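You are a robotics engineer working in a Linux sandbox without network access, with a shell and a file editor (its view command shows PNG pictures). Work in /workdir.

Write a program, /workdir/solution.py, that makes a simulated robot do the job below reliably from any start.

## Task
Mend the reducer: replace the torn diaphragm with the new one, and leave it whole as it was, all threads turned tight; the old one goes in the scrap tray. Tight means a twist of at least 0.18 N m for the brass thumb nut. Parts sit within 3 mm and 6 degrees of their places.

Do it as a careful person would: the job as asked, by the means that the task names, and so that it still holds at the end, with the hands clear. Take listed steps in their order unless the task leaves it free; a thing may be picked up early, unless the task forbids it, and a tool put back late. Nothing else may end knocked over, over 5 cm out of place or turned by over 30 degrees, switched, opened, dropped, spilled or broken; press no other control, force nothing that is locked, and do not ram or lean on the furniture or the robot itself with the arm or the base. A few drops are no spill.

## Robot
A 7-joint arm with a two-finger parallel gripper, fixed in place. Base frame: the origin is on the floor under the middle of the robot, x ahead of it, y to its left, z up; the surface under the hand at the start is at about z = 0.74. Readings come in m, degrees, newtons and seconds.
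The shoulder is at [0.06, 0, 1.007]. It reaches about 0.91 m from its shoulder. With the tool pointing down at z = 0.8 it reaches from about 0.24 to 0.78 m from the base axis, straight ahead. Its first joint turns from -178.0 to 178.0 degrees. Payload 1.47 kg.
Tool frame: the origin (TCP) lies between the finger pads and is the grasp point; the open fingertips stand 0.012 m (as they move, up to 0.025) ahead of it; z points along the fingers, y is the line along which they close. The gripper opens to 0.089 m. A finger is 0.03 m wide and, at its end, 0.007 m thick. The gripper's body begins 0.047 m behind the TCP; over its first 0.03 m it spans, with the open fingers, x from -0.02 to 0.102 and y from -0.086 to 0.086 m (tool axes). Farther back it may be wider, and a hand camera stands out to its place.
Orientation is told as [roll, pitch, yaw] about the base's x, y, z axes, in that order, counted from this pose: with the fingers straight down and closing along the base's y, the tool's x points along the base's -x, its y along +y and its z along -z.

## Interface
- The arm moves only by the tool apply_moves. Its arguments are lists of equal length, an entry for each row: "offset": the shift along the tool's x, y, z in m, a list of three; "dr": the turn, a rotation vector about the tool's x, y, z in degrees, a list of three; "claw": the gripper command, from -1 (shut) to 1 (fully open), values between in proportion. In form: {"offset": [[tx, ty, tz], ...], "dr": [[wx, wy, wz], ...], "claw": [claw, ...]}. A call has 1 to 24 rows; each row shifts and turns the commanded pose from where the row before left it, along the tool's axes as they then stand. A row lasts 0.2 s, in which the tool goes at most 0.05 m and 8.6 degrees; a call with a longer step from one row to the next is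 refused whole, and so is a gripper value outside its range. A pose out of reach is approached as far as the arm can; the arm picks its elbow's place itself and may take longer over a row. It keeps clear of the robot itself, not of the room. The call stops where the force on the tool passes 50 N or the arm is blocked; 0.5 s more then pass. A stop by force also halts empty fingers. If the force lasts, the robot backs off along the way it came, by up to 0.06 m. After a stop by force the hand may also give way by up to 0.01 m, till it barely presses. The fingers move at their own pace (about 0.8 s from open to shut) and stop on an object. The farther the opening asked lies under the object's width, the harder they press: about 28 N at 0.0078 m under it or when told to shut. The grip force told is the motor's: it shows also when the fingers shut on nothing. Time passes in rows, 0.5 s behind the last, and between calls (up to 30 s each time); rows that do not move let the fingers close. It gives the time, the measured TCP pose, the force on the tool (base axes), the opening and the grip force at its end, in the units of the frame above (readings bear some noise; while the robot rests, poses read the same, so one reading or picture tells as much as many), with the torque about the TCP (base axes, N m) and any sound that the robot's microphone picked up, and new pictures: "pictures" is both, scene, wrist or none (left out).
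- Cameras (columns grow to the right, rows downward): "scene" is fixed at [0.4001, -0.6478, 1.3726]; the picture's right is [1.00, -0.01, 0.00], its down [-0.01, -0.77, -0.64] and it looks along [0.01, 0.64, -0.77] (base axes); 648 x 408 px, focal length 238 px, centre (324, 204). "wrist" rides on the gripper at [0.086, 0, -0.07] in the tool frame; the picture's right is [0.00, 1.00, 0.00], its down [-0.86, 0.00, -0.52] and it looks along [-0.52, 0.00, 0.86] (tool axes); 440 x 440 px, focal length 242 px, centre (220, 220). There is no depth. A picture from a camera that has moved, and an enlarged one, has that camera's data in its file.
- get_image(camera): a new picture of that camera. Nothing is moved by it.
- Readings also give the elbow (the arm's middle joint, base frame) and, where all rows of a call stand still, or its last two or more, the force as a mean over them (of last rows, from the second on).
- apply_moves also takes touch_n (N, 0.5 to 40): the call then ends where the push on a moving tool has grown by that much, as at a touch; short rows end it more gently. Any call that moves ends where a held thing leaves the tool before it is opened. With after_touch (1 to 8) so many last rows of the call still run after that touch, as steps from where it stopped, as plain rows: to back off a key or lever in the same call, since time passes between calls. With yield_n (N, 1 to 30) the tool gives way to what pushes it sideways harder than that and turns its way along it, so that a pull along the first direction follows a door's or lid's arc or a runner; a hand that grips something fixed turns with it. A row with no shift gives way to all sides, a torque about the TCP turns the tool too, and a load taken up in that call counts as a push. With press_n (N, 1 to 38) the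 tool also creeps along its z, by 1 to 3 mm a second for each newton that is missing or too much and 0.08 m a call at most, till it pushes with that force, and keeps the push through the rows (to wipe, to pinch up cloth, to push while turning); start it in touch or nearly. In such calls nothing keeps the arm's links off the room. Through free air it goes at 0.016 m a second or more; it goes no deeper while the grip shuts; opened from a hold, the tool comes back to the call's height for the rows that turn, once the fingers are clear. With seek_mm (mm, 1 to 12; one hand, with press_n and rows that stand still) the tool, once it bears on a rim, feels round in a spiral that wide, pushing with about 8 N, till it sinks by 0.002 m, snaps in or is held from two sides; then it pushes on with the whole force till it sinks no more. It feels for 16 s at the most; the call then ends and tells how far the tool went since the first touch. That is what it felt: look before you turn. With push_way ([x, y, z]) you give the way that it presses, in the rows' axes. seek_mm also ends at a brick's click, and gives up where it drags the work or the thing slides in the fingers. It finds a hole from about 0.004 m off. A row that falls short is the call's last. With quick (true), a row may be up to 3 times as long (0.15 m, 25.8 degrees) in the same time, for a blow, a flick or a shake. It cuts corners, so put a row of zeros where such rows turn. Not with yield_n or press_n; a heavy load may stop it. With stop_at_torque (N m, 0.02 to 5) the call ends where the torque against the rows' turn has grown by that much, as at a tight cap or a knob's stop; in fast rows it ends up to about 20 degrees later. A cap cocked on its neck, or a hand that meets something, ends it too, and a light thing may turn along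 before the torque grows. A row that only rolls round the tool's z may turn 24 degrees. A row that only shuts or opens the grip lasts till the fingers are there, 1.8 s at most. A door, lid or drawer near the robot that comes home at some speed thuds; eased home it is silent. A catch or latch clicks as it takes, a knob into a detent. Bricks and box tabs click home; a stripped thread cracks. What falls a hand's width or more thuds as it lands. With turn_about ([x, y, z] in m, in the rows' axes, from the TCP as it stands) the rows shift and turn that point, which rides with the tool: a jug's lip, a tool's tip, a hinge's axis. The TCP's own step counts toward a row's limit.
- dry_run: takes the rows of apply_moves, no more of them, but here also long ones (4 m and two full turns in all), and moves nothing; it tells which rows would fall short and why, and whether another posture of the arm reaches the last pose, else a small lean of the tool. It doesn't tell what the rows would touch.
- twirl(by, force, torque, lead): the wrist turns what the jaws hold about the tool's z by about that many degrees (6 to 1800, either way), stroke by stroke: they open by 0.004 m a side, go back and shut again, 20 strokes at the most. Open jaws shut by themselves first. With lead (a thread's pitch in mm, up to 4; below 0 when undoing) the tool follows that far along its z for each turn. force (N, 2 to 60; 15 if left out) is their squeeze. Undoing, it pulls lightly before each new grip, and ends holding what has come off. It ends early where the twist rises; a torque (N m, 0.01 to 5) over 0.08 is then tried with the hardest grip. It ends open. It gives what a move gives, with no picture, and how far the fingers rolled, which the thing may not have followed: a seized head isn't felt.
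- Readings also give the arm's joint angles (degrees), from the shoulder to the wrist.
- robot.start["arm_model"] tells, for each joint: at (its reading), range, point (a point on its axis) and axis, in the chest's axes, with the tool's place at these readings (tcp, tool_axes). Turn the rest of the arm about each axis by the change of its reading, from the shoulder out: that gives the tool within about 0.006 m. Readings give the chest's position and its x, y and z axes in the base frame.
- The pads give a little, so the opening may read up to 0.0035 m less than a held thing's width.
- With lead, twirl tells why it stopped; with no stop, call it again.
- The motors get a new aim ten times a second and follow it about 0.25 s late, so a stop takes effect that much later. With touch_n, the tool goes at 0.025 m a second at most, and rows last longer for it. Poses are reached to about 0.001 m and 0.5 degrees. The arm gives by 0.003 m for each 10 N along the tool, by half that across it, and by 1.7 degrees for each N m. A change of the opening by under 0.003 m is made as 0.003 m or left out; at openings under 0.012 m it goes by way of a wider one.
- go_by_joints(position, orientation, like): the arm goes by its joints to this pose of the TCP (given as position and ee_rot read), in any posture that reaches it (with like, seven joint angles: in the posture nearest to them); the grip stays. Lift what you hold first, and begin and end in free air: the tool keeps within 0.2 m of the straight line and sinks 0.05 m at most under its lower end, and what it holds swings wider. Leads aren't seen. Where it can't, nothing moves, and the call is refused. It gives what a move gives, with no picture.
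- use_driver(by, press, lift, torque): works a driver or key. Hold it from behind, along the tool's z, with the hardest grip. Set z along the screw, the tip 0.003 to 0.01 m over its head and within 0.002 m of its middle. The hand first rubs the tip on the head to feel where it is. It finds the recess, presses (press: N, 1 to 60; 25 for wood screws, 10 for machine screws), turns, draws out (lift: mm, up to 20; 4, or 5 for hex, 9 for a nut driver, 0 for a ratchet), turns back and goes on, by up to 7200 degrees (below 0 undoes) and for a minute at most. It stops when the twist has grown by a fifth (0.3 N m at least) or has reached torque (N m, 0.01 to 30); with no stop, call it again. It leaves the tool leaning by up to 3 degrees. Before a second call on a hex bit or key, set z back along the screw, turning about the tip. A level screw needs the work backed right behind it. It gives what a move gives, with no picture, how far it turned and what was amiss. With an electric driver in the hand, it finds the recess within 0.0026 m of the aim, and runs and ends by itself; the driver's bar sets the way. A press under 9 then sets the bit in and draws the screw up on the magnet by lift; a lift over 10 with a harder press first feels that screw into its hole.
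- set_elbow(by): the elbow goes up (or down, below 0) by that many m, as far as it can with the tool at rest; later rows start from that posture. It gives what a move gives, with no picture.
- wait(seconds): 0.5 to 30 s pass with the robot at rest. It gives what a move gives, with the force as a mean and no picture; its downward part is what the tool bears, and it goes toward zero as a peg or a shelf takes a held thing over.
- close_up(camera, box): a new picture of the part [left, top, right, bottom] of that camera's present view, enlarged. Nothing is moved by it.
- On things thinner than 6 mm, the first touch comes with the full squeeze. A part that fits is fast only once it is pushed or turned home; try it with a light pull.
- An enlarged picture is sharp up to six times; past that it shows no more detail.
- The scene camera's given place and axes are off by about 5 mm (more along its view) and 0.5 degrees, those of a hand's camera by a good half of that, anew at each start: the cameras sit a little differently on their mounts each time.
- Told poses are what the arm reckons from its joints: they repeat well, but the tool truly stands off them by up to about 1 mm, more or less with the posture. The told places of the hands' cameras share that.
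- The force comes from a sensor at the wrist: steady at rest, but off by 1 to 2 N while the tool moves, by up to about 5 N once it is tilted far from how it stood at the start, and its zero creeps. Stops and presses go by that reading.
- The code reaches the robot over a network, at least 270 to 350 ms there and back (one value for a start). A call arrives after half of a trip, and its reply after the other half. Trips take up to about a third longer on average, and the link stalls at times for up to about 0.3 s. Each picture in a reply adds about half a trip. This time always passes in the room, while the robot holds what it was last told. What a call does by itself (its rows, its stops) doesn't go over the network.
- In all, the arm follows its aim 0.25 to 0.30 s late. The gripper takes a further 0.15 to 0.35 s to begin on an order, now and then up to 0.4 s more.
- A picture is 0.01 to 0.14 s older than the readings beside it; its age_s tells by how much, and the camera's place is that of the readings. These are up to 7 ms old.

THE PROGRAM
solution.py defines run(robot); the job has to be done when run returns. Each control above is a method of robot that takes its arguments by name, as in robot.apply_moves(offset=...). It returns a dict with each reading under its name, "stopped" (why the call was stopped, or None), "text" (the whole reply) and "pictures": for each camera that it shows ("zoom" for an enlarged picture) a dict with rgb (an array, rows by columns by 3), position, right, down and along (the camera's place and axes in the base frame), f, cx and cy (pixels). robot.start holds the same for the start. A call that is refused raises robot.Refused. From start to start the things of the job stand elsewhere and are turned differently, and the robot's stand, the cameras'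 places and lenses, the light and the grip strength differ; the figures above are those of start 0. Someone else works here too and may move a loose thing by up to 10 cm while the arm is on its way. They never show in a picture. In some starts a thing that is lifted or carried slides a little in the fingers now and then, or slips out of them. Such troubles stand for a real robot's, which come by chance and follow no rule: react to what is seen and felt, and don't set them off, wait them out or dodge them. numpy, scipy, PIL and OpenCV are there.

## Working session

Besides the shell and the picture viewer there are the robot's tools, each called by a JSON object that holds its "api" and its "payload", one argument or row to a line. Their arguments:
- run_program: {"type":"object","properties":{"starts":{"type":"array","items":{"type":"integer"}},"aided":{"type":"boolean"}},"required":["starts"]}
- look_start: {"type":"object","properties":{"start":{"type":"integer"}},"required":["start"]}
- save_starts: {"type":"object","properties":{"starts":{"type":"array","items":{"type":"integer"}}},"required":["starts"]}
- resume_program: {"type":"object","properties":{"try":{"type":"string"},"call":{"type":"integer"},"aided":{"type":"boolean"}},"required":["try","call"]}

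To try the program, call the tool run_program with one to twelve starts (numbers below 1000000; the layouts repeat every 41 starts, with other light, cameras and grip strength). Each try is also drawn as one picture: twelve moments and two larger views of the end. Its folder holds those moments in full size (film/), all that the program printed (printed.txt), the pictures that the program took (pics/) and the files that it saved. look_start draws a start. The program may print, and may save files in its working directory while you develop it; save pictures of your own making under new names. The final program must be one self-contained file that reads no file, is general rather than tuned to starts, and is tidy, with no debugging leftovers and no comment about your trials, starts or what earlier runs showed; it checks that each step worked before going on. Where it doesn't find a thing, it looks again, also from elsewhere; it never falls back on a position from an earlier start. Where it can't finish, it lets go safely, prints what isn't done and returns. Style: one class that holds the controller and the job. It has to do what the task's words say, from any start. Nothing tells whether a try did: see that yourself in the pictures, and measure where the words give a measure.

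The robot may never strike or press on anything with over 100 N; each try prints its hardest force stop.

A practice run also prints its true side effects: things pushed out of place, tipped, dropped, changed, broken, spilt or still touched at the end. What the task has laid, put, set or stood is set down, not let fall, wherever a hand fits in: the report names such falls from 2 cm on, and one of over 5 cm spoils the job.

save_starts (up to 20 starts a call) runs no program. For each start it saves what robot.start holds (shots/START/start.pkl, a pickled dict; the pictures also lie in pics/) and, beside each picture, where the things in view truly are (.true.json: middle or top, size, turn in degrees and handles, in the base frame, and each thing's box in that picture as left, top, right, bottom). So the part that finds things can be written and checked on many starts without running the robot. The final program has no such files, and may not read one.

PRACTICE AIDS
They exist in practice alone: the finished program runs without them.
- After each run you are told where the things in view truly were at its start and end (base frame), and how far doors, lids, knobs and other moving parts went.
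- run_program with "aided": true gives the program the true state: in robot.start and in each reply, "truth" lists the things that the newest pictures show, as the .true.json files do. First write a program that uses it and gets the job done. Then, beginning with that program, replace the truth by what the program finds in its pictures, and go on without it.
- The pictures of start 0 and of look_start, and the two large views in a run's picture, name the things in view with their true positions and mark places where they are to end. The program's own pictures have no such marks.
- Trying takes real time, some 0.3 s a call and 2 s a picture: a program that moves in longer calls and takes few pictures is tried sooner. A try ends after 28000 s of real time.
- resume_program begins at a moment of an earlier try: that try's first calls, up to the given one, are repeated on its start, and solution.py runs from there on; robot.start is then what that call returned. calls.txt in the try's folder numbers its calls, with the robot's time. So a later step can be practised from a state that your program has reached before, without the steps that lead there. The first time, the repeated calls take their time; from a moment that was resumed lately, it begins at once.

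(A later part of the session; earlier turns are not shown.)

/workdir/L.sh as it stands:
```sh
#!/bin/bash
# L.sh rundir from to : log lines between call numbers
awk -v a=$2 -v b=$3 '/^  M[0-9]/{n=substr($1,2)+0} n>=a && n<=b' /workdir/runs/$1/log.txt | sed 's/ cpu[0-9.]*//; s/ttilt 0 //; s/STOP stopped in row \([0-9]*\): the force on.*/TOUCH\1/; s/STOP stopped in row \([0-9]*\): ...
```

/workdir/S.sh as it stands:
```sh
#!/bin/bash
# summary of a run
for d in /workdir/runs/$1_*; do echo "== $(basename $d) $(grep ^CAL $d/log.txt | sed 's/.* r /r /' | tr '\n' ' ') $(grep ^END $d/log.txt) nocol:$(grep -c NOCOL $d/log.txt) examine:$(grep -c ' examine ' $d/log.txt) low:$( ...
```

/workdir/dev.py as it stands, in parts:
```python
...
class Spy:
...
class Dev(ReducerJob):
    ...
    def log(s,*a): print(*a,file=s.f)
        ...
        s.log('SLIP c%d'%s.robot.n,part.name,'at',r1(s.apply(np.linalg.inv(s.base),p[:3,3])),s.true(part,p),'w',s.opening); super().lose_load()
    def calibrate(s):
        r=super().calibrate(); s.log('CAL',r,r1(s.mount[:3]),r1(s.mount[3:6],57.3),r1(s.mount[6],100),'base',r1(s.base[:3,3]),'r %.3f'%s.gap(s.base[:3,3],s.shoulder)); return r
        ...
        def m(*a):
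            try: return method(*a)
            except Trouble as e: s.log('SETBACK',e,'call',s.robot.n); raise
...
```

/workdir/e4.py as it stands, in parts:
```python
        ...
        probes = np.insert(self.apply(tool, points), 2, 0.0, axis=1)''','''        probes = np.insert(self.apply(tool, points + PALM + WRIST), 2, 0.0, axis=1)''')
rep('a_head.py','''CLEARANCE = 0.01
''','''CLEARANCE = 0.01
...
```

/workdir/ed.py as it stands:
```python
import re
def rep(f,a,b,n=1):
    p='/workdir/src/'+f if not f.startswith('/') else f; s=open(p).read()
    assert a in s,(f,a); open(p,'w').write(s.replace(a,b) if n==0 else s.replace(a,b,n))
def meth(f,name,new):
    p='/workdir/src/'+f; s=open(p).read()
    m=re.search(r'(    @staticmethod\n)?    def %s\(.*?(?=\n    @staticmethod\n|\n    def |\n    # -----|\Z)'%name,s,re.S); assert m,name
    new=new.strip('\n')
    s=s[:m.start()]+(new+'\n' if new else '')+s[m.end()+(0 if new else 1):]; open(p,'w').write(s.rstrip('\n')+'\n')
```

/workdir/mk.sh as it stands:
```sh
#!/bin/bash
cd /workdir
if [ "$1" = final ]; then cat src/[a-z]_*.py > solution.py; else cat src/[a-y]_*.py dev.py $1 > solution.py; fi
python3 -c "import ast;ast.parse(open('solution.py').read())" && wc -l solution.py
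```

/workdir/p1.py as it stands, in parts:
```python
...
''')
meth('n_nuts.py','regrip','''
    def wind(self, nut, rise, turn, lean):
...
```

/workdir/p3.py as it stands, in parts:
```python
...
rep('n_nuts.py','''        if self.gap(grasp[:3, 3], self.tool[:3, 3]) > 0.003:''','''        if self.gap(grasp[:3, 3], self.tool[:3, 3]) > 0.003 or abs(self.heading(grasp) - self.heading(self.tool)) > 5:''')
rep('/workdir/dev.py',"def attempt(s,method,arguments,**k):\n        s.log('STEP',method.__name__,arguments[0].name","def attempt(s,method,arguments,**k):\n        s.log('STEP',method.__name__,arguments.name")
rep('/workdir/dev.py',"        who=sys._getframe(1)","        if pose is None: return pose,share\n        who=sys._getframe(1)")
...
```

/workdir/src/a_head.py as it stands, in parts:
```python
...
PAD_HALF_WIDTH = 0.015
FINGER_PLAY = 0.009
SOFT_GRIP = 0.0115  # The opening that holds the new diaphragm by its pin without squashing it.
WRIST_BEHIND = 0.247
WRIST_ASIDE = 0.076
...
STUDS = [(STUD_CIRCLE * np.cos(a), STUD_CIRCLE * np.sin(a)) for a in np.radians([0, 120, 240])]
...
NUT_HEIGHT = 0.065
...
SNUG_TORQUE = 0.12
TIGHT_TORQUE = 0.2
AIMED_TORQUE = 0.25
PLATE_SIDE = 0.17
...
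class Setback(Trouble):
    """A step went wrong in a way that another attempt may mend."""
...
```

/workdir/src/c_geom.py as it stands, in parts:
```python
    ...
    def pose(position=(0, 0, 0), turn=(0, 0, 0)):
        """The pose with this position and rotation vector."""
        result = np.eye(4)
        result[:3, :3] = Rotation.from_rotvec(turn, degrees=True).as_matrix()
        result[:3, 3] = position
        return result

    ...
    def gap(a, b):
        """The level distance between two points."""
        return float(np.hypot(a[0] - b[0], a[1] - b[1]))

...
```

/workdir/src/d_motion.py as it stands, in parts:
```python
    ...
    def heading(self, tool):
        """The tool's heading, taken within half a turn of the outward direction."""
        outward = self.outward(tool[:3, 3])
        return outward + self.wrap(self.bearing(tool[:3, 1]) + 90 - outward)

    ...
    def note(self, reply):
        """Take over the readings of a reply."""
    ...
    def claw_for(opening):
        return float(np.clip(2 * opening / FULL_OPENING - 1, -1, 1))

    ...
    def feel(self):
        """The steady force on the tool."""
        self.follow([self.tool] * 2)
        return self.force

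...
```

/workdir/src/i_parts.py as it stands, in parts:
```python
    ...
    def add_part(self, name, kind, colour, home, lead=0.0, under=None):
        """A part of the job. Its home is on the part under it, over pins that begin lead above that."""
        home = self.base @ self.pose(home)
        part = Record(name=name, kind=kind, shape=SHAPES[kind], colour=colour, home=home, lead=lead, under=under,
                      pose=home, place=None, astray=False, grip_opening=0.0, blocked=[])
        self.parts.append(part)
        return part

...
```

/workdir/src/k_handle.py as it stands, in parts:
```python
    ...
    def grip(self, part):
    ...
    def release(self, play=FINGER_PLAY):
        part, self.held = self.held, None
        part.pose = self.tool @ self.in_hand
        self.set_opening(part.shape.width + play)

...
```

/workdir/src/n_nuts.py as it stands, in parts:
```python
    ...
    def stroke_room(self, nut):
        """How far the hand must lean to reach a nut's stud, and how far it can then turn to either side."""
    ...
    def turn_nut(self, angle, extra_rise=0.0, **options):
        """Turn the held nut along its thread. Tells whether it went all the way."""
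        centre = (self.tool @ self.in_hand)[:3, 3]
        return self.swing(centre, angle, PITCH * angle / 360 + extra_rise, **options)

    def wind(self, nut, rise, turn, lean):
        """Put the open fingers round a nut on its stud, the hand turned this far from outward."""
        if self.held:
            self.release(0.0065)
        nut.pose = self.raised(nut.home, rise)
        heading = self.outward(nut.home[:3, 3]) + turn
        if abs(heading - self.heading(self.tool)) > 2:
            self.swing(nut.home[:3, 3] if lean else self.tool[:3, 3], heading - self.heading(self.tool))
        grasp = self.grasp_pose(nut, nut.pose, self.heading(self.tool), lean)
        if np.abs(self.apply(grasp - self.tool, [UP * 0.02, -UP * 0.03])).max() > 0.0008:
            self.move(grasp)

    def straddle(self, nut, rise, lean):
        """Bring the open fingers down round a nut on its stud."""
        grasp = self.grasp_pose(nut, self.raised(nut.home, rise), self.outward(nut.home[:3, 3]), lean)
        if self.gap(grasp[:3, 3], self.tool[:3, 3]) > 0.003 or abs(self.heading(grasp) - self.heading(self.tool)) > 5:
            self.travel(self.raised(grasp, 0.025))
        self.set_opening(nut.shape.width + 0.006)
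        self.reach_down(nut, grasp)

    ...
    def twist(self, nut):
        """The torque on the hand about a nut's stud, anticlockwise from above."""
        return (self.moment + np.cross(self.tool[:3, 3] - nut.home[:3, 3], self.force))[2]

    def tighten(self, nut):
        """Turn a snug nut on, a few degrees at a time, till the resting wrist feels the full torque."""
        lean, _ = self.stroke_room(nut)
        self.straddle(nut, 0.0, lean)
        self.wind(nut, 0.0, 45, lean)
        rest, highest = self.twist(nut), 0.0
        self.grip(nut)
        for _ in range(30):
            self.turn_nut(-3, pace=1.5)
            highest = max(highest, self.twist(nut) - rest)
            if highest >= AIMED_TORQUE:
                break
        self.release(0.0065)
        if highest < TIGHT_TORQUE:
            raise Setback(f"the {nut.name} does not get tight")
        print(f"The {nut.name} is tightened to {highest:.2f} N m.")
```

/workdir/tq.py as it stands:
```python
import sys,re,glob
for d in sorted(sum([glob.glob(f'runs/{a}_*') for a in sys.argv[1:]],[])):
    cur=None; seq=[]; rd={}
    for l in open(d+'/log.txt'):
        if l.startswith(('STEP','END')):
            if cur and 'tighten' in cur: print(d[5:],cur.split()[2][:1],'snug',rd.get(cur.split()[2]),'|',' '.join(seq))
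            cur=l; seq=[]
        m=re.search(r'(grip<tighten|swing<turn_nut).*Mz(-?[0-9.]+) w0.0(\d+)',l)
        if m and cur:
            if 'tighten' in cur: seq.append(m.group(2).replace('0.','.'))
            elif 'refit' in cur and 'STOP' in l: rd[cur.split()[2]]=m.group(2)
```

```bash
cd /workdir && cat > pt.py <<'EOF'

def run(robot):
    s=Dev.__new__(Dev); s.f=open('log.txt','w',buffering=1); s.k=0; s.robot=Spy(robot,s.log); s.note(robot.start)
    s.claw=s.claw_for(s.opening); s.shoulder=np.array([.06,0,1.007]); s.bench=.7394; s.base=s.pose((.6596,.1991,.7394)); s.parts=[]; s.held=s.in_hand=s.tray=None
    nuts=[s.add_part(w,"nut","brass",(x,y,NUT_HEIGHT)) for w,(x,y) in zip("flr",STUDS)]
    def yaw(nut):
        t=[t for t in s.robot.get_image(camera='wrist')['truth'] if t['name']=='brass thumb nut']
        t=min(t,key=lambda t:s.gap(t['centre'],nut.home[:3,3])); return t['yaw'],round(s.gap(t['centre'],nut.home[:3,3]),3)
    for nut in nuts[1:]:
        s.straddle(nut,0,0); s.wind(nut,0,45,0); rest=s.twist(nut); print('rest %.2f'%rest,yaw(nut)); s.grip(nut)
        for i in range(11):
            a=[s.twist(nut)]
            for _ in range(2): s.feel(); a.append(s.twist(nut))
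            s.note(s.robot.wait(seconds=1)); a.append(s.twist(nut))
            print('%.1f'%s.heading(s.tool),np.round(np.array(a)-rest,2),yaw(nut),s.robot.last.get('heard'))
            if i==0: print(s.robot.last['text'][:700])
            s.turn_nut(-3,pace=1.5)
            if s.robot.last.get('heard'): print(s.robot.last['heard'])
        s.release(.0065); print('after',yaw(nut))
EOF
./mk.sh pt.py
```

```text
1704 solution.py
```

{"api": "resume_program", "payload": {
  "try": "028_start48",
  "call": 622,
  "aided": true
}}

```text
start 48: the program ran to its end; ended at 1590 s after 131 calls; force stops 0; side effects: none; picture: runs/029_start48/film.png
truly, at the start (base frame, m): diaphragm middle [0.535, 0.354, 0.751], turned 121.0 degrees; reducer cover middle [0.673, 0.2, 0.827], turned -90.0 degrees; brass thumb nut middle [0.72, 0.2, 0.817], turned -90.0 degrees; brass thumb nut middle [0.63, 0.252, 0.817], turned -90.0 degrees; brass thumb nut middle [0.63, 0.148, 0.817], turned -90.0 degrees; torn diaphragm middle [0.673, 0.2, 0.809], turned -90.0 degrees; scrap top [0.708, -0.026, 0.744], turned -90.0 degrees
truly, at the end (base frame, m): diaphragm middle [0.654, 0.189, 0.809], turned 150.0 degrees; reducer cover middle [0.672, 0.2, 0.827], turned -90.0 degrees; brass thumb nut middle [0.72, 0.2, 0.817], turned 113.0 degrees; brass thumb nut middle [0.63, 0.252, 0.817], turned 103.0 degrees; brass thumb nut middle [0.63, 0.148, 0.817], turned 92.0 degrees; torn diaphragm middle [0.715, -0.04, 0.755], turned -108.0 degrees; scrap tray middle [0.708, -0.026, 0.757], turned -90.0 degrees; reducer leaflet middle [0.978, 0.275, 0.873], turned -82.0 degrees; carton leaflet middle [0.795, -0.227, 0.873], turned 0.0 degrees; temperature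 sensor middle [0.64, 0.584, 0.765], turned -90.0 degrees; coil cap middle [0.72, 0.575, 0.747], turned -90.0 degrees
truly, parts that move: brown carton front top flap turns from 90 (shut) to 0 (open) degrees: 0 at the start, 0 to 0 on the way, 0 at the end; brown carton left top flap turns from 90 (shut) to 0 (open) degrees: 0 at the start, 0 to 0 on the way, 0 at the end
rest 0.02 (118.0, 0.001)
68.8 [ 0.11  0.02  0.1  -0.11] (117.0, 0.001) None
t: 1447.8
position: [0.63, 0.2515, 0.8376]
ee_rot: [0.2, 0.1, -111.2]
ft_force: [2.5, -1.3, 0.1]
mean force: [2.63, -1.49, 0.15]
moment: [0.02, -0.01, -0.09]
width: 0.0248
grip_force: 27.7
joint angles: [9.1, 38.5, 19.3, 86.4, -14.2, 57.2, -36.7]
elbow: [0.276, 0.0521, 1.2051]
chest position: [0.0001, -0.0002, 1.007]
chest axes: [[1.0, 0.0, -0.0001], [0.0, 1.0, 0.0], [0.0001, 0.0, 1.0]]
66.0 [ 0.07 -0.01 -0.08  0.11] (114.0, 0.001) None
63.0 [ 0.13 -0.07  0.2  -0.05] (111.0, 0.001) None
60.1 [0.27 0.15 0.1  0.06] (108.0, 0.001) None
57.1 [0.37 0.05 0.1  0.28] (106.0, 0.001) None
54.3 [0.42 0.38 0.19 0.32] (103.0, 0.001) None
50.9 [0.33 0.16 0.02 0.04] (103.0, 0.001) None
48.1 [0.3  0.07 0.14 0.08] (103.0, 0.001) None
44.8 [0.26 0.01 0.17 0.03] (102.0, 0.001) None
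41.8 [ 0.22  0.12  0.05 -0.14] (102.0, 0.001) None
38.7 [0.11 0.14 0.03 0.09] (102.0, 0.001) None
after (102.0, 0.001)
rest 0.01 (106.0, 0.001)
59.5 [ 0.14  0.05 -0.08 -0.01] (106.0, 0.001) None
t: 1527.3
position: [0.6297, 0.1472, 0.8368]
ee_rot: [-0.2, 0.0, -120.5]
ft_force: [3.1, -2.0, -0.3]
mean force: [2.93, -1.88, -0.38]
moment: [0.12, 0.11, 0.0]
width: 0.0248
grip_force: 27.9
joint angles: [-0.7, 32.0, 18.0, 96.8, -11.6, 53.3, -37.7]
elbow: [0.2581, 0.0139, 1.2289]
chest position: [0.0001, -0.0002, 1.007]
chest axes: [[1.0, 0.0, -0.0001], [0.0, 1.0, 0.0], [0.0001, 0.0, 1.0]]
56.7 [ 0.1   0.14 -0.08  0.15] (103.0, 0.001) None
53.6 [0.13 0.12 0.15 0.18] (100.0, 0.001) None
50.7 [0.18 0.25 0.25 0.2 ] (97.0, 0.001) None
47.6 [0.39 0.29 0.26 0.1 ] (95.0, 0.001) None
44.5 [0.45 0.33 0.04 0.31] (93.0, 0.001) None
41.7 [0.32 0.11 0.14 0.15] (93.0, 0.001) None
38.9 [0.33 0.08 0.11 0.04] (93.0, 0.001) None
35.4 [0.27 0.19 0.15 0.14] (92.0, 0.001) None
32.7 [ 0.24 -0.06  0.04  0.16] (92.0, 0.001) None
29.5 [0.2  0.13 0.12 0.11] (92.0, 0.001) None
after (92.0, 0.001)
```

```bash
cd /workdir && for d in runs/019_* runs/020_* runs/02[5-8]_*; do echo -n "$(basename $d):$(grep -m1 'grip<unscrew' $d/log.txt | sed 's/.* g\([0-9]*\) .*/\1/') "; done; echo; cat > pt.py <<'EOF'

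def run(robot):
    s=Dev.__new__(Dev); s.f=open('log.txt','w',buffering=1); s.k=0; s.robot=Spy(robot,s.log); s.note(robot.start)
    s.claw=s.claw_for(s.opening); s.shoulder=np.array([.06,0,1.007]); s.bench=.7394; s.base=s.pose((.6596,.1991,.7394)); s.parts=[]; s.held=s.in_hand=s.tray=None
    nuts=[s.add_part(w,"nut","brass",(x,y,NUT_HEIGHT)) for w,(x,y) in zip("flr",STUDS)]
    def yaw(nut):
        t=[t for t in s.robot.get_image(camera='wrist')['truth'] if t['name']=='brass thumb nut']
        t=min(t,key=lambda t:s.gap(t['centre'],nut.home[:3,3])); return t['yaw']
    for nut in nuts:
        lean,_=s.stroke_room(nut)
        s.straddle(nut,0,lean); s.wind(nut,0,45,lean); rest=s.twist(nut); print('lean',lean,'rest %.2f'%rest,yaw(nut)); s.grip(nut)
        h=s.heading(s.tool); out=[]
        for i in range(26):
            s.turn_nut(-1,pace=1.5)
            out.append('%.0f:%.2f'%(h-s.heading(s.tool),s.twist(nut)-rest))
            if i%6==5: out.append('[%d]'%yaw(nut))
            if s.robot.last.get('heard'): print(s.robot.last['heard'])
        s.release(.0065); print(' '.join(out),'after',yaw(nut))
        s.wind(nut,0,0,lean); s.grip(nut); h=s.heading(s.tool); out=[]
        for i in range(24):
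            s.turn_nut(1,pace=1.5)
            out.append('%.0f:%.2f'%(h-s.heading(s.tool),s.twist(nut)-rest))
            if i%6==5: out.append('[%d]'%yaw(nut))
        s.release(.0065); print('undo',' '.join(out),'after',yaw(nut))
        if not lean:
            s.wind(nut,0,0,lean); r=s.robot.twirl(by=90,torque=.2 if nut is nuts[1] else .3,lead=1); s.note(r); s.claw=s.claw_for(s.opening); print([l for l in r['text'].split('\n') if not l.startswith(('chest','elbow','joint','pos','ee','ft','t:','mom'))],yaw(nut))
EOF
./mk.sh pt.py
```

```text
019_start11:28 019_start22:28 020_start10:28 020_start14:28 020_start15:28 020_start17:28 020_start3:28 020_start7:28 025_start26:28 025_start27:28 025_start28:28 025_start29:27 026_start1:28 026_start2:27 026_start4:28 026_start5:28 026_start6:28 026_start8:28 027_start12:28 027_start13:28 027_start8:28 027_start9:28 028_start41:28 028_start44:28 028_start48:28 028_start51:28 028_start55:28 028_start58:27 
1711 solution.py
```

{"api": "resume_program", "payload": {
  "try": "028_start48",
  "call": 622,
  "aided": true
}}

```text
start 48: the program ran to its end; ended at 1718 s after 228 calls; force stops 0; side effects: none; picture: runs/030_start48/film.png
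truly, at the start (base frame, m): diaphragm middle [0.535, 0.354, 0.751], turned 121.0 degrees; reducer cover middle [0.673, 0.2, 0.827], turned -90.0 degrees; brass thumb nut middle [0.72, 0.2, 0.817], turned -90.0 degrees; brass thumb nut middle [0.63, 0.252, 0.817], turned -90.0 degrees; brass thumb nut middle [0.63, 0.148, 0.817], turned -90.0 degrees; torn diaphragm middle [0.673, 0.2, 0.809], turned -90.0 degrees; scrap top [0.708, -0.026, 0.744], turned -90.0 degrees
truly, at the end (base frame, m): diaphragm middle [0.654, 0.189, 0.809], turned 150.0 degrees; reducer cover middle [0.672, 0.2, 0.827], turned -90.0 degrees; brass thumb nut middle [0.72, 0.2, 0.817], turned 110.0 degrees; brass thumb nut middle [0.63, 0.252, 0.817], turned 103.0 degrees; brass thumb nut middle [0.63, 0.148, 0.817], turned 92.0 degrees; scrap tray middle [0.708, -0.026, 0.757], turned -90.0 degrees; reducer leaflet middle [0.978, 0.275, 0.873], turned -82.0 degrees; carton leaflet middle [0.795, -0.227, 0.873], turned 0.0 degrees; temperature sensor middle [0.64, 0.584, 0.765], turned -90.0 degrees; coil cap middle [0.72, 0.575, 0.747], turned -90.0 degrees
lean 0 rest 0.01 113.0
0:0.30 1:0.29 2:0.31 3:0.23 4:0.26 5:0.29 [111] 6:0.28 8:0.21 8:0.24 10:0.20 10:0.20 12:0.23 [111] 12:0.14 14:0.20 14:0.16 15:0.18 17:0.16 18:0.14 [111] 19:0.11 20:0.12 21:0.07 22:0.16 23:0.15 23:0.21 [111] 25:0.25 25:0.29 after 111.0
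undo -0:-0.21 -1:-0.25 -2:-0.24 -4:-0.19 -4:-0.19 -5:-0.21 [111] -6:-0.20 -7:-0.19 -9:-0.17 -10:-0.11 -11:-0.16 -12:-0.14 [111] -13:-0.13 -14:-0.11 -15:-0.06 -16:-0.14 -16:-0.16 -18:-0.21 [111] -18:-0.22 -19:-0.27 -21:-0.26 -21:-0.12 -22:-0.22 -23:-0.15 [115] after 115.0
['mean force: [0.43, -0.56, -0.1]', 'width: 0.0381', 'grip_force: 0.0', 'fingers rolled: 10.0', 'strokes: 2', 'stopped: the twist at the wrist rose to the torque asked for'] 110.0
lean 0 rest 0.02 118.0
1:0.10 2:0.16 3:0.10 4:-0.01 5:0.18 6:0.21 [112] 7:0.15 8:0.27 9:0.17 10:0.31 10:0.25 12:0.36 [106] 12:0.24 14:0.41 14:0.38 15:0.36 16:0.27 18:0.32 [103] 18:0.32 20:0.31 21:0.30 22:0.27 22:0.26 24:0.23 [103] 25:0.25 26:0.22 after 103.0
undo -1:-0.19 -2:-0.18 -2:-0.19 -4:-0.28 -4:-0.32 -5:-0.36 [103] -6:-0.40 -8:-0.22 -8:-0.29 -10:-0.29 -11:-0.19 -12:-0.26 [108] -13:-0.26 -14:-0.11 -15:-0.24 -16:-0.21 -17:-0.10 -18:-0.01 [114] -19:-0.16 -20:-0.15 -21:-0.13 -22:0.00 -23:0.01 -24:-0.16 [115] after 115.0
['mean force: [0.24, -0.66, -0.35]', 'width: 0.0387', 'grip_force: 0.0', 'fingers rolled: 21.0', 'strokes: 2', 'stopped: the twist at the wrist rose to the torque asked for'] 103.0
lean 0 rest 0.02 106.0
0:0.17 1:0.12 2:0.21 3:0.04 4:0.07 5:0.23 [101] 6:0.24 7:0.30 8:0.10 9:0.30 10:0.37 11:0.30 [95] 12:0.42 13:0.41 14:0.32 15:0.35 16:0.44 17:0.34 [92] 18:0.34 19:0.30 20:0.29 21:0.28 22:0.30 24:0.26 [92] 24:0.26 25:0.21 after 92.0
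undo -0:-0.22 -1:-0.28 -2:-0.31 -3:-0.29 -4:-0.38 -5:-0.31 [92] -6:-0.28 -7:-0.29 -9:-0.33 -9:-0.27 -10:-0.33 -11:-0.17 [98] -12:-0.23 -14:-0.18 -15:-0.04 -16:-0.20 -17:-0.21 -18:-0.19 [104] -19:-0.09 -20:-0.14 -21:-0.14 -22:-0.10 -23:0.02 -24:0.01 [110] after 110.0
['mean force: [0.53, -0.79, -0.33]', 'width: 0.0381', 'grip_force: 0.0', 'fingers rolled: 76.0', 'strokes: 5', 'stopped: the twist at the wrist rose to the torque asked for'] 92.0
```

```bash
cd /workdir && cat > e11.py <<'EOF'
from ed import *
meth('n_nuts.py','tighten','''
    def tighten(self, nut):
        """Turn a snug nut on, a little at a time, till the wrist feels the full torque.

        The torque trembles while the nut turns, so it is taken as the mean of the last few readings.
        """
        lean, _ = self.stroke_room(nut)
        self.straddle(nut, 0.0, lean)
        self.wind(nut, 0.0, 45, lean)
        rest, readings, highest = self.twist(nut), [], 0.0
        self.grip(nut)
        while highest < AIMED_TORQUE and len(readings) < 40:
            self.turn_nut(-2, pace=1)
            readings.append(self.twist(nut) - rest)
            highest = max(highest, sum(readings[-4:]) / 4)
        self.release(NUT_PLAY)
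        if highest < TIGHT_TORQUE:
            raise Setback(f"the {nut.name} does not get tight")
        print(f"The {nut.name} is tightened to {highest:.2f} N m.")
''')
rep('n_nuts.py','release(0.0065)','release(NUT_PLAY)',0)
rep('a_head.py','FINGER_PLAY = 0.009\n','FINGER_PLAY = 0.009\nNUT_PLAY = 0.0065\n')
rep('a_head.py','TIGHT_TORQUE = 0.2\nAIMED_TORQUE = 0.25','TIGHT_TORQUE = 0.21\nAIMED_TORQUE = 0.28')
EOF
python3 e11.py
python3 - <<'EOF'
from ed import *
rep('/workdir/dev.py','    def calibrate(s):','''    def tighten(s,nut):
        def yaw():
            t=[t for t in s.robot.get_image(camera='wrist').get('truth') or [] if t['name']=='brass thumb nut' and s.gap(t['centre'],nut.home[:3,3])<.01]
            return t[0]['yaw'] if t else None
        super().tighten(nut); s.log('YAW',nut.name,yaw(),'lean',s.stroke_room(nut)[0])
    def steps(s):
        r=super().steps(); return r+r[-3:]
    def calibrate(s):''')
EOF
./mk.sh; grep -h ^CAL runs/0[12]*/log.txt | wc -l; for d in runs/0[12]*; do echo "$(grep -m1 ^CAL $d/log.txt 2>/dev/null| sed 's/.* r //') ${d#*start}"; done | sort -r | uniq | head -14 | tr '\n' ';'
```

```text
1695 solution.py
65
0.674 8;0.673 15;0.658 1;0.652 24;0.652 23;0.650 44;0.650 3;0.650 20;0.633 27;0.633 19;0.632 7;0.632 48;0.632 18;0.621 0;
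```

{"api": "run_program", "payload": {
  "starts": [49,56,42,65,46],
  "aided": true
}}

```text
start 49: the program ran to its end; ended at 1939 s after 885 calls; force stops 0; side effects: none; picture: runs/031_start49/film.png
truly, at the start (base frame, m): diaphragm middle [0.373, -0.556, 0.751], turned 112.0 degrees; reducer cover middle [0.2, -0.673, 0.827], turned -180.0 degrees; brass thumb nut middle [0.2, -0.72, 0.817], turned -180.0 degrees; brass thumb nut middle [0.252, -0.63, 0.817], turned -180.0 degrees; brass thumb nut middle [0.148, -0.63, 0.817], turned -180.0 degrees; torn diaphragm middle [0.2, -0.673, 0.809], turned -180.0 degrees; scrap top [0.0, -0.705, 0.744], turned 170.0 degrees
truly, at the end (base frame, m): diaphragm middle [0.189, -0.653, 0.809], turned 60.0 degrees; reducer cover middle [0.201, -0.672, 0.827], turned 180.0 degrees; brass thumb nut middle [0.2, -0.72, 0.817], turned -103.0 degrees; brass thumb nut middle [0.252, -0.63, 0.817], turned 19.0 degrees; brass thumb nut middle [0.148, -0.63, 0.817], turned 15.0 degrees; torn diaphragm middle [-0.005, -0.705, 0.755], turned 163.0 degrees; scrap top [0.0, -0.705, 0.744], turned 170.0 degrees; scrap tray middle [0.0, -0.705, 0.757], turned 170.0 degrees; reducer leaflet middle [0.146, -0.961, 0.873], turned 179.0 degrees; temperature sensor middle [0.584, -0.64, 0.765], turned -180.0 degrees
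The far thumb nut is tightened to 0.29 N m.
The left thumb nut is tightened to 0.30 N m.
The right thumb nut is tightened to 0.29 N m.
The far thumb nut is tightened to 0.29 N m.
The left thumb nut is tightened to 0.30 N m.
The right thumb nut is tightened to 0.32 N m.
The diaphragm is replaced and the reducer is whole and tight.

start 56: the program ran to its end; ended at 1937 s after 843 calls; force stops 0; side effects: none; picture: runs/031_start56/film.png
truly, at the start (base frame, m): diaphragm middle [0.273, 0.473, 0.751], turned -30.0 degrees; reducer cover middle [0.476, 0.547, 0.827], turned -45.0 degrees; brass thumb nut middle [0.509, 0.58, 0.817], turned -45.0 degrees; brass thumb nut middle [0.409, 0.553, 0.817], turned -45.0 degrees; brass thumb nut middle [0.482, 0.48, 0.817], turned -45.0 degrees; torn diaphragm middle [0.476, 0.547, 0.809], turned -45.0 degrees; scrap top [0.583, 0.367, 0.744], turned -46.0 degrees
truly, at the end (base frame, m): reducer cover middle [0.476, 0.547, 0.827], turned -45.0 degrees; brass thumb nut middle [0.509, 0.58, 0.817], turned 27.0 degrees; brass thumb nut middle [0.409, 0.553, 0.817], turned 157.0 degrees; brass thumb nut middle [0.482, 0.48, 0.817], turned 156.0 degrees; torn diaphragm middle [0.596, 0.363, 0.755], turned -63.0 degrees; scrap top [0.583, 0.367, 0.744], turned -46.0 degrees; scrap tray middle [0.583, 0.367, 0.757], turned -46.0 degrees; reducer leaflet middle [0.587, 0.818, 0.873], turned -40.0 degrees; temperature sensor middle [0.181, 0.795, 0.765], turned -45.0 degrees
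truly, parts that move: brown carton front top flap turns from 90 (shut) to 0 (open) degrees: 0 at the start, 0 to 0 on the way, 0 at the end; brown carton left top flap turns from 90 (shut) to 0 (open) degrees: 0 at the start, 0 to 0 on the way, 0 at the end
The far thumb nut is tightened to 0.29 N m.
The left thumb nut is tightened to 0.28 N m.
The right thumb nut is tightened to 0.29 N m.
The far thumb nut is tightened to 0.34 N m.
The left thumb nut is tightened to 0.29 N m.
The right thumb nut is tightened to 0.31 N m.
The diaphragm is replaced and the reducer is whole and tight.

start 42: the program ran to its end; ended at 1766 s after 698 calls; force stops 0; side effects: none; picture: runs/031_start42/film.png
truly, at the start (base frame, m): diaphragm middle [0.741, 0.273, 0.751], turned -88.0 degrees; reducer cover middle [0.723, 0.1, 0.827], turned -90.0 degrees; brass thumb nut middle [0.77, 0.1, 0.817], turned -90.0 degrees; brass thumb nut middle [0.68, 0.152, 0.817], turned -90.0 degrees; brass thumb nut middle [0.68, 0.048, 0.817], turned -90.0 degrees; scrap top [0.754, -0.096, 0.744], turned -72.0 degrees
truly, at the end (base frame, m): diaphragm middle [0.722, 0.1, 0.809], turned -90.0 degrees; reducer cover middle [0.724, 0.1, 0.828], turned -90.0 degrees; brass thumb nut middle [0.505, -0.07, 0.752], turned 66.0 degrees; brass thumb nut middle [0.579, -0.056, 0.752], turned 116.0 degrees; brass thumb nut middle [0.565, 0.24, 0.752], turned 158.0 degrees; torn diaphragm middle [0.771, -0.112, 0.755], turned -108.0 degrees; scrap top [0.755, -0.096, 0.744], turned -72.0 degrees; scrap tray middle [0.755, -0.096, 0.757], turned -72.0 degrees; reducer leaflet middle [1.045, 0.02, 0.873], turned -76.0 degrees
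Trying again: the far thumb nut has swung in the fingers.
Trying again: the far thumb nut has swung in the fingers.
Trying again: the far thumb nut has swung in the fingers.
Trying again: the far thumb nut has swung in the fingers.
Trying again: the far thumb nut has swung in the fingers.
Trying again: the far thumb nut has swung in the fingers.
Trying again: the far thumb nut has swung in the fingers.
Stopped: the far thumb nut has swung in the fingers. Not done: screw on the far thumb nut, screw on the left thumb nut, screw on the right thumb nut, tighten the far thumb nut, tighten the left thumb nut, tighten the right thumb nut, tighten the far thumb nut, tighten the left thumb nut, tighten the right thumb nut.

start 65: the program ran to its end; ended at 1580 s after 635 calls; force stops 0; side effects: none; picture: runs/031_start65/film.png
truly, at the start (base frame, m): diaphragm middle [0.627, 0.235, 0.751], turned 98.0 degrees; reducer cover middle [0.723, 0.05, 0.827], turned -90.0 degrees; brass thumb nut middle [0.77, 0.05, 0.817], turned -90.0 degrees; brass thumb nut middle [0.68, 0.102, 0.817], turned -90.0 degrees; brass thumb nut middle [0.68, -0.002, 0.817], turned -90.0 degrees; torn diaphragm middle [0.723, 0.05, 0.809], turned -90.0 degrees; scrap top [0.71, -0.153, 0.744], turned -103.0 degrees
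truly, at the end (base frame, m): diaphragm middle [0.703, 0.06, 0.809], turned 30.0 degrees; reducer cover middle [0.724, 0.05, 0.828], turned -90.0 degrees; brass thumb nut middle [0.552, -0.075, 0.752], turned 67.0 degrees; brass thumb nut middle [0.534, 0.169, 0.752], turned 155.0 degrees; brass thumb nut middle [0.481, -0.08, 0.752], turned 123.0 degrees; torn diaphragm middle [0.71, -0.156, 0.755], turned -109.0 degrees; scrap top [0.71, -0.153, 0.744], turned -103.0 degrees; scrap tray middle [0.71, -0.153, 0.757], turned -103.0 degrees; reducer leaflet middle [1.076, 0.013, 0.873], turned -103.0 degrees
Trying again: the far thumb nut has swung in the fingers.
Trying again: the far thumb nut has swung in the fingers.
Trying again: the far thumb nut has swung in the fingers.
Trying again: the far thumb nut has swung in the fingers.
Trying again: the far thumb nut has swung in the fingers.
Trying again: the far thumb nut has swung in the fingers.
Trying again: the far thumb nut has swung in the fingers.
Stopped: the far thumb nut has swung in the fingers. Not done: screw on the far thumb nut, screw on the left thumb nut, screw on the right thumb nut, tighten the far thumb nut, tighten the left thumb nut, tighten the right thumb nut, tighten the far thumb nut, tighten the left thumb nut, tighten the right thumb nut.

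start 46: the program ran to its end; ended at 1643 s after 739 calls; force stops 0; side effects: none; picture: runs/031_start46/film.png
truly, at the start (base frame, m): diaphragm middle [0.696, 0.32, 0.751], turned -122.0 degrees; reducer cover middle [0.673, 0.15, 0.827], turned -90.0 degrees; brass thumb nut middle [0.72, 0.15, 0.817], turned -90.0 degrees; brass thumb nut middle [0.63, 0.202, 0.817], turned -90.0 degrees; brass thumb nut middle [0.63, 0.098, 0.817], turned -90.0 degrees; torn diaphragm middle [0.673, 0.15, 0.809], turned -90.0 degrees; scrap top [0.673, -0.049, 0.744], turned -80.0 degrees
truly, at the end (base frame, m): diaphragm middle [0.673, 0.15, 0.809], turned -90.0 degrees; reducer cover middle [0.673, 0.15, 0.827], turned -90.0 degrees; brass thumb nut middle [0.72, 0.15, 0.817], turned 110.0 degrees; brass thumb nut middle [0.63, 0.202, 0.817], turned 98.0 degrees; brass thumb nut middle [0.63, 0.098, 0.817], turned 110.0 degrees; torn diaphragm middle [0.688, -0.065, 0.755], turned -108.0 degrees; scrap top [0.673, -0.049, 0.744], turned -80.0 degrees; scrap tray middle [0.673, -0.049, 0.757], turned -80.0 degrees; reducer leaflet middle [0.997, 0.153, 0.873], turned -76.0 degrees
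The far thumb nut is tightened to 0.29 N m.
The left thumb nut is tightened to 0.31 N m.
The right thumb nut is tightened to 0.29 N m.
The far thumb nut is tightened to 0.31 N m.
The left thumb nut is tightened to 0.33 N m.
The right thumb nut is tightened to 0.31 N m.
The diaphragm is replaced and the reducer is whole and tight.
```

```bash
cd /workdir && ./S.sh 031; python3 tq.py 031 | cut -c1-230; for d in runs/031_*; do grep -h ^YAW $d/log.txt | sed 's/YAW //; s/ thumb nut//' | tr '\n' ';'; echo; done
```

```text
== 031_start42 r 0.658  END t 1766.1 nocol:0 examine:2 low:F107 F108 
SETBACK the far has swung in the fingers call 540
SETBACK the far has swung in the fingers call 561
SETBACK the far has swung in the fingers call 582
SETBACK the far has swung in the fingers call 603
SETBACK the far has swung in the fingers call 624
SETBACK the far has swung in the fingers call 645
SETBACK the far has swung in the fingers call 666
SETBACK the far has swung in the fingers call 687
== 031_start46 r 0.619  END t 1643.2 nocol:0 examine:1 low:
== 031_start49 r 0.675  END t 1938.8 nocol:0 examine:1 low:
== 031_start56 r 0.675  END t 1937.3 nocol:0 examine:1 low:
== 031_start65 r 0.653  END t 1580.2 nocol:0 examine:1 low:
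SETBACK the far has swung in the fingers call 475
SETBACK the far has swung in the fingers call 498
SETBACK the far has swung in the fingers call 519
SETBACK the far has swung in the fingers call 540
SETBACK the far has swung in the fingers call 561
SETBACK the far has swung in the fingers call 582
SETBACK the far has swung in the fingers call 603
SETBACK the far has swung in the fingers call 624
031_start46 f snug -0.20 | .16 .22 .18 .16 .07 .11 .15 .20 .26 .29 .31 .32
031_start46 l snug -0.12 | .08 .13 .16 .08 .10 .15 .29 .34 .31 .17 .24 .17 .21 .10 .14 .10 .09 .16 .20 .29 .37 .27 .41
031_start46 r snug -0.12 | -.09 .04 .02 .16 .15 .21 .23 .20 .30 .32 .32
031_start46 f snug -0.20 | -.07 .26 .13 .21 .20 .18 .14 .11 .07 .17 .25 .31 .34 .39
031_start46 l snug -0.12 | .05 .12 -.04 .06 .15 .21 .24 .34 .44
031_start46 r snug -0.12 | -.09 .22 .13 .18 .17 .08 .13 .16 .20 .27 .29 .31 .36
031_start49 f snug -0.19 | .05 .18 .17 .15 .11 .00 .06 .16 .21 .17 .26 .31 .31
031_start49 l snug -0.05 | .00 .06 .08 .09 .12 .07 .12 .16 .13 .16 .20 .24 .31 .31 .33
031_start49 r snug -0.08 | .02 .12 .07 .03 .03 .03 .04 .03 .04 .06 .05 .04 -.01 .07 .15 .14 .17 .13 .16 .08 .14 .20 .25 .26 .29 .33 .34
031_start49 f snug -0.19 | .06 .22 .22 .24 .20 .18 .16 .14 .11 .04 .15 .24 .33 .35
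031_start49 l snug -0.05 | -.04 .34 .27 .25 .24 .24 .22 .19 .15 .12 .14 .05 .16 .20 .30 .40 .36
031_start49 r snug -0.08 | .12 .26 .23 .21 .12 .13 .14 .14 .08 .08 .24 .34 .39 .31
031_start56 f snug 0.01 | -.13 .13 .08 .07 .03 .11 .14 .19 .19 .25 .24 .18 .35
031_start56 l snug -0.07 | -.04 .05 .03 .10 .15 .03 .19 .20 .25 .29 .34
031_start56 r snug -0.15 | -.05 .16 .04 .24 .25 .29 .29
031_start56 f snug 0.01 | .01 .26 .23 .23 .17 .12 .15 .13 .08 .00 .02 .17 .31 .35 .34
031_start56 l snug -0.07 | -.10 .23 .16 .17 .14 .13 .09 .04 .16 .23 .31 .35 .27
031_start56 r snug -0.15 | -.02 .13 .11 .08 .17 .25 .30 .28 .35

far 113.0 lean 0;left 99.0 lean 0;right 112.0 lean 0;far 110.0 lean 0;left 98.0 lean 0;right 110.0 lean 0;
far -101.0 lean 13;left 22.0 lean 0;right 18.0 lean 0;far -103.0 lean 13;left 19.0 lean 0;right 15.0 lean 0;
far 29.0 lean 13;left 159.0 lean 0;right 158.0 lean 0;far 27.0 lean 13;left 157.0 lean 0;right 156.0 lean 0;
```

```bash
cd /workdir; ./L.sh 031_start42 528 546 230; echo; ./L.sh 031_start65 464 478 230
```

```text
M528 t1244 travel<approach p[.7109,.1,.8967] r[-.2,.0,-171.4] F[-.2,-.3,-.6] Mz-.02 w.0567 g0 j[22,-15,7]  
F117 measure cover sh .73 p[710.6,100.6,800.9] tilt .3 ERR [-.6,.8,.4] yaw -.0 z[.8,.855]
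F118 settle cover sh .71 p[710.6,100.7,801.0] tilt .0 ERR [-.5,.8,.5] yaw .0 z[.8,.855]
STEP refit far thumb nut call 529 t 1244.2
M530 t1248 travel<measure p[.4833,.1642,.8947] r[.1,19.9,-158.7] F[-.3,-.5,-.6] Mz.00 w.0887 g0 j[32,11,-8]  
F119 measure nut sh .98 p[524.5,180.3,730.3] tilt .0 ERR [-1.3,.8,-9.2] z[.74,.765]
M532 t1251 travel<approach p[.5197,.1791,.8951] r[.0,16.9,-158.6] F[-.3,-.3,-.6] Mz.00 w.0357 g0 j[34,0,0]  
M533 t1256 travel<approach p[.5193,.1772,.7992] r[.0,16.9,-158.6] F[-.4,-.4,-.3] Mz.00 w.0357 g0 j[26,-25,18]  
F120 measure nut sh .89 p[524.3,180.6,738.7] tilt 1.0 ERR [-1.2,1.2,-.8] z[.74,.765]
F121 settle nut sh .90 p[524.6,180.6,739.0] tilt .0 ERR [-1.0,1.1,-.5] z[.74,.765]
M535 t1259 reach_down<pick p[.5232,.1803,.7734] r[.2,5.1,-158.6] F[-.4,-.4,-.3] Mz-.01 w.0357 g0 j[27,-22,15]  
M536 t1261 grip<pick p[.5231,.1802,.7733] r[.2,5.1,-158.6] F[-.4,-.4,-.4] Mz-.01 w.0248 g27 j[27,-22,15]  
M537 t1276 carry<start_thread p[.7578,.1458,.8463] r[.1,5.0,-169.7] F[-.5,-.3,-1.0] Mz-.02 w.0248 g28 j[19,-18,9]  
M538 t1279 carry<start_thread p[.7678,.1001,.8558] r[.0,5.1,-172.2] F[-.6,-.2,-1.1] Mz-.02 w.0248 g29 j[21,-19,8]  
M539 t1280 carry<start_thread p[.7684,.0997,.8597] r[.0,5.1,-172.1] F[-.5,-.5,-1.1] Mz-.01 w.0248 g28 j[21,-19,7]  
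F122 check_grip nut sh .89 p[769.9,100.0,825.6] tilt 2.0 ERR [-1.4,1.1,-.9] z[.827,.852] band [-.5,-.0,15.6] d [-.7,-.0,-.3] rot [.0,2.0,.0]
SETBACK the far thumb nut has swung in the fingers call 540
M541 t1282 travel<choose_place p[.7681,.1,.9014] r[.0,5.0,-172.1] F[-.5,.1,-1.6] Mz-.02 w.0248 g28 j[21,-18,7]  
M542 t1286 travel<choose_place p[.4137,-.0542,.9538] r[-.3,10.1,171.1] F[-.4,-.5,-1.1] Mz.00 w.0248 g27 j[16,11,-8]  
M544 t1300 carry<set_down p[.504,-.0708,.7841] r[.3,3.5,171.1] F[-.7,-.3,-.8] Mz-.01 w.0248 g27 j[17,-9,6]  
M545 t1301 carry<set_down p[.5053,-.0691,.7885] r[.0,2.9,171.1] F[-.7,-.2,-.7] Mz-.02 w.0248 g28 j[17,-8,6]  
F123 check_grip nut sh .96 p[505.4,-69.5,754.1] tilt .2 ERR [-1.6,.3,-1.4] ttilt 2 z[.755,.781] band [-.6,.3,15.9] d [-.1,.4,.3] rot [-.0,-.0,-.0]

M465 t1088 travel<measure p[.5069,-.0682,.8947] r[.2,20.1,171.2] F[.4,-.3,-.9] Mz-.01 w.0888 g0 j[-2,-1,1]  
F104 measure nut sh .91 p[550.8,-75.6,729.9] tilt .0 ERR [.9,-.4,-9.6] z[.74,.765]
M467 t1091 travel<approach p[.5459,-.0751,.8944] r[-.2,15.7,171.0] F[.1,.0,-1.3] Mz-.01 w.0352 g0 j[-2,0,0]  
M468 t1095 travel<approach p[.5463,-.0748,.7981] r[-.2,15.7,171.0] F[.4,.0,-.9] Mz-.01 w.0352 g0 j[-2,2,-1]  
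F105 measure nut sh .90 p[550.6,-75.5,739.1] tilt 1.4 ERR [1.0,-.3,-.4] z[.74,.765]
F106 settle nut sh .88 p[551.1,-75.4,739.3] tilt .0 ERR [1.2,-.3,-.2] z[.74,.765]
M470 t1099 reach_down<pick p[.5508,-.0758,.7731] r[.2,4.2,171.2] F[-.3,-.2,-.6] Mz-.01 w.0352 g0 j[-2,1,-1]  
M471 t1100 grip<pick p[.5508,-.0757,.7732] r[.2,4.3,171.2] F[-.3,.2,-.3] Mz-.01 w.0244 g28 j[-2,1,-1]  
M472 t1116 carry<start_thread p[.7706,.0192,.8467] r[.0,4.3,-177.5] F[.1,.2,-1.1] Mz-.02 w.0244 g28 j[0,0,0]  
M473 t1118 carry<start_thread p[.7705,.0508,.8558] r[.0,4.3,-175.6] F[.2,-.2,-1.2] Mz-.01 w.0244 g28 j[1,-1,0]  
M474 t1119 carry<start_thread p[.7711,.0488,.8592] r[-.1,4.3,-175.6] F[-.2,.3,-1.1] Mz-.02 w.0244 g28 j[1,-1,0]  
F107 check_grip nut sh .93 p[772.3,49.1,824.9] tilt 3.1 ERR [1.6,-.1,.4] ttilt 3 z[.824,.85] band [-1.0,-.1,15.8] d [-.1,-.1,.4] rot [.1,3.1,.1]
SETBACK the far thumb nut has swung in the fingers call 475
M476 t1121 travel<choose_place p[.7711,.0494,.901] r[-.1,4.2,-175.6] F[.2,.1,-.8] Mz-.01 w.0244 g28 j[1,-1,0]  
M477 t1125 travel<choose_place p[.4638,-.1303,.9545] r[-.1,10.0,161.9] F[.2,-.2,-1.4] Mz-.03 w.0244 g28 j[-8,-3,2]  
```

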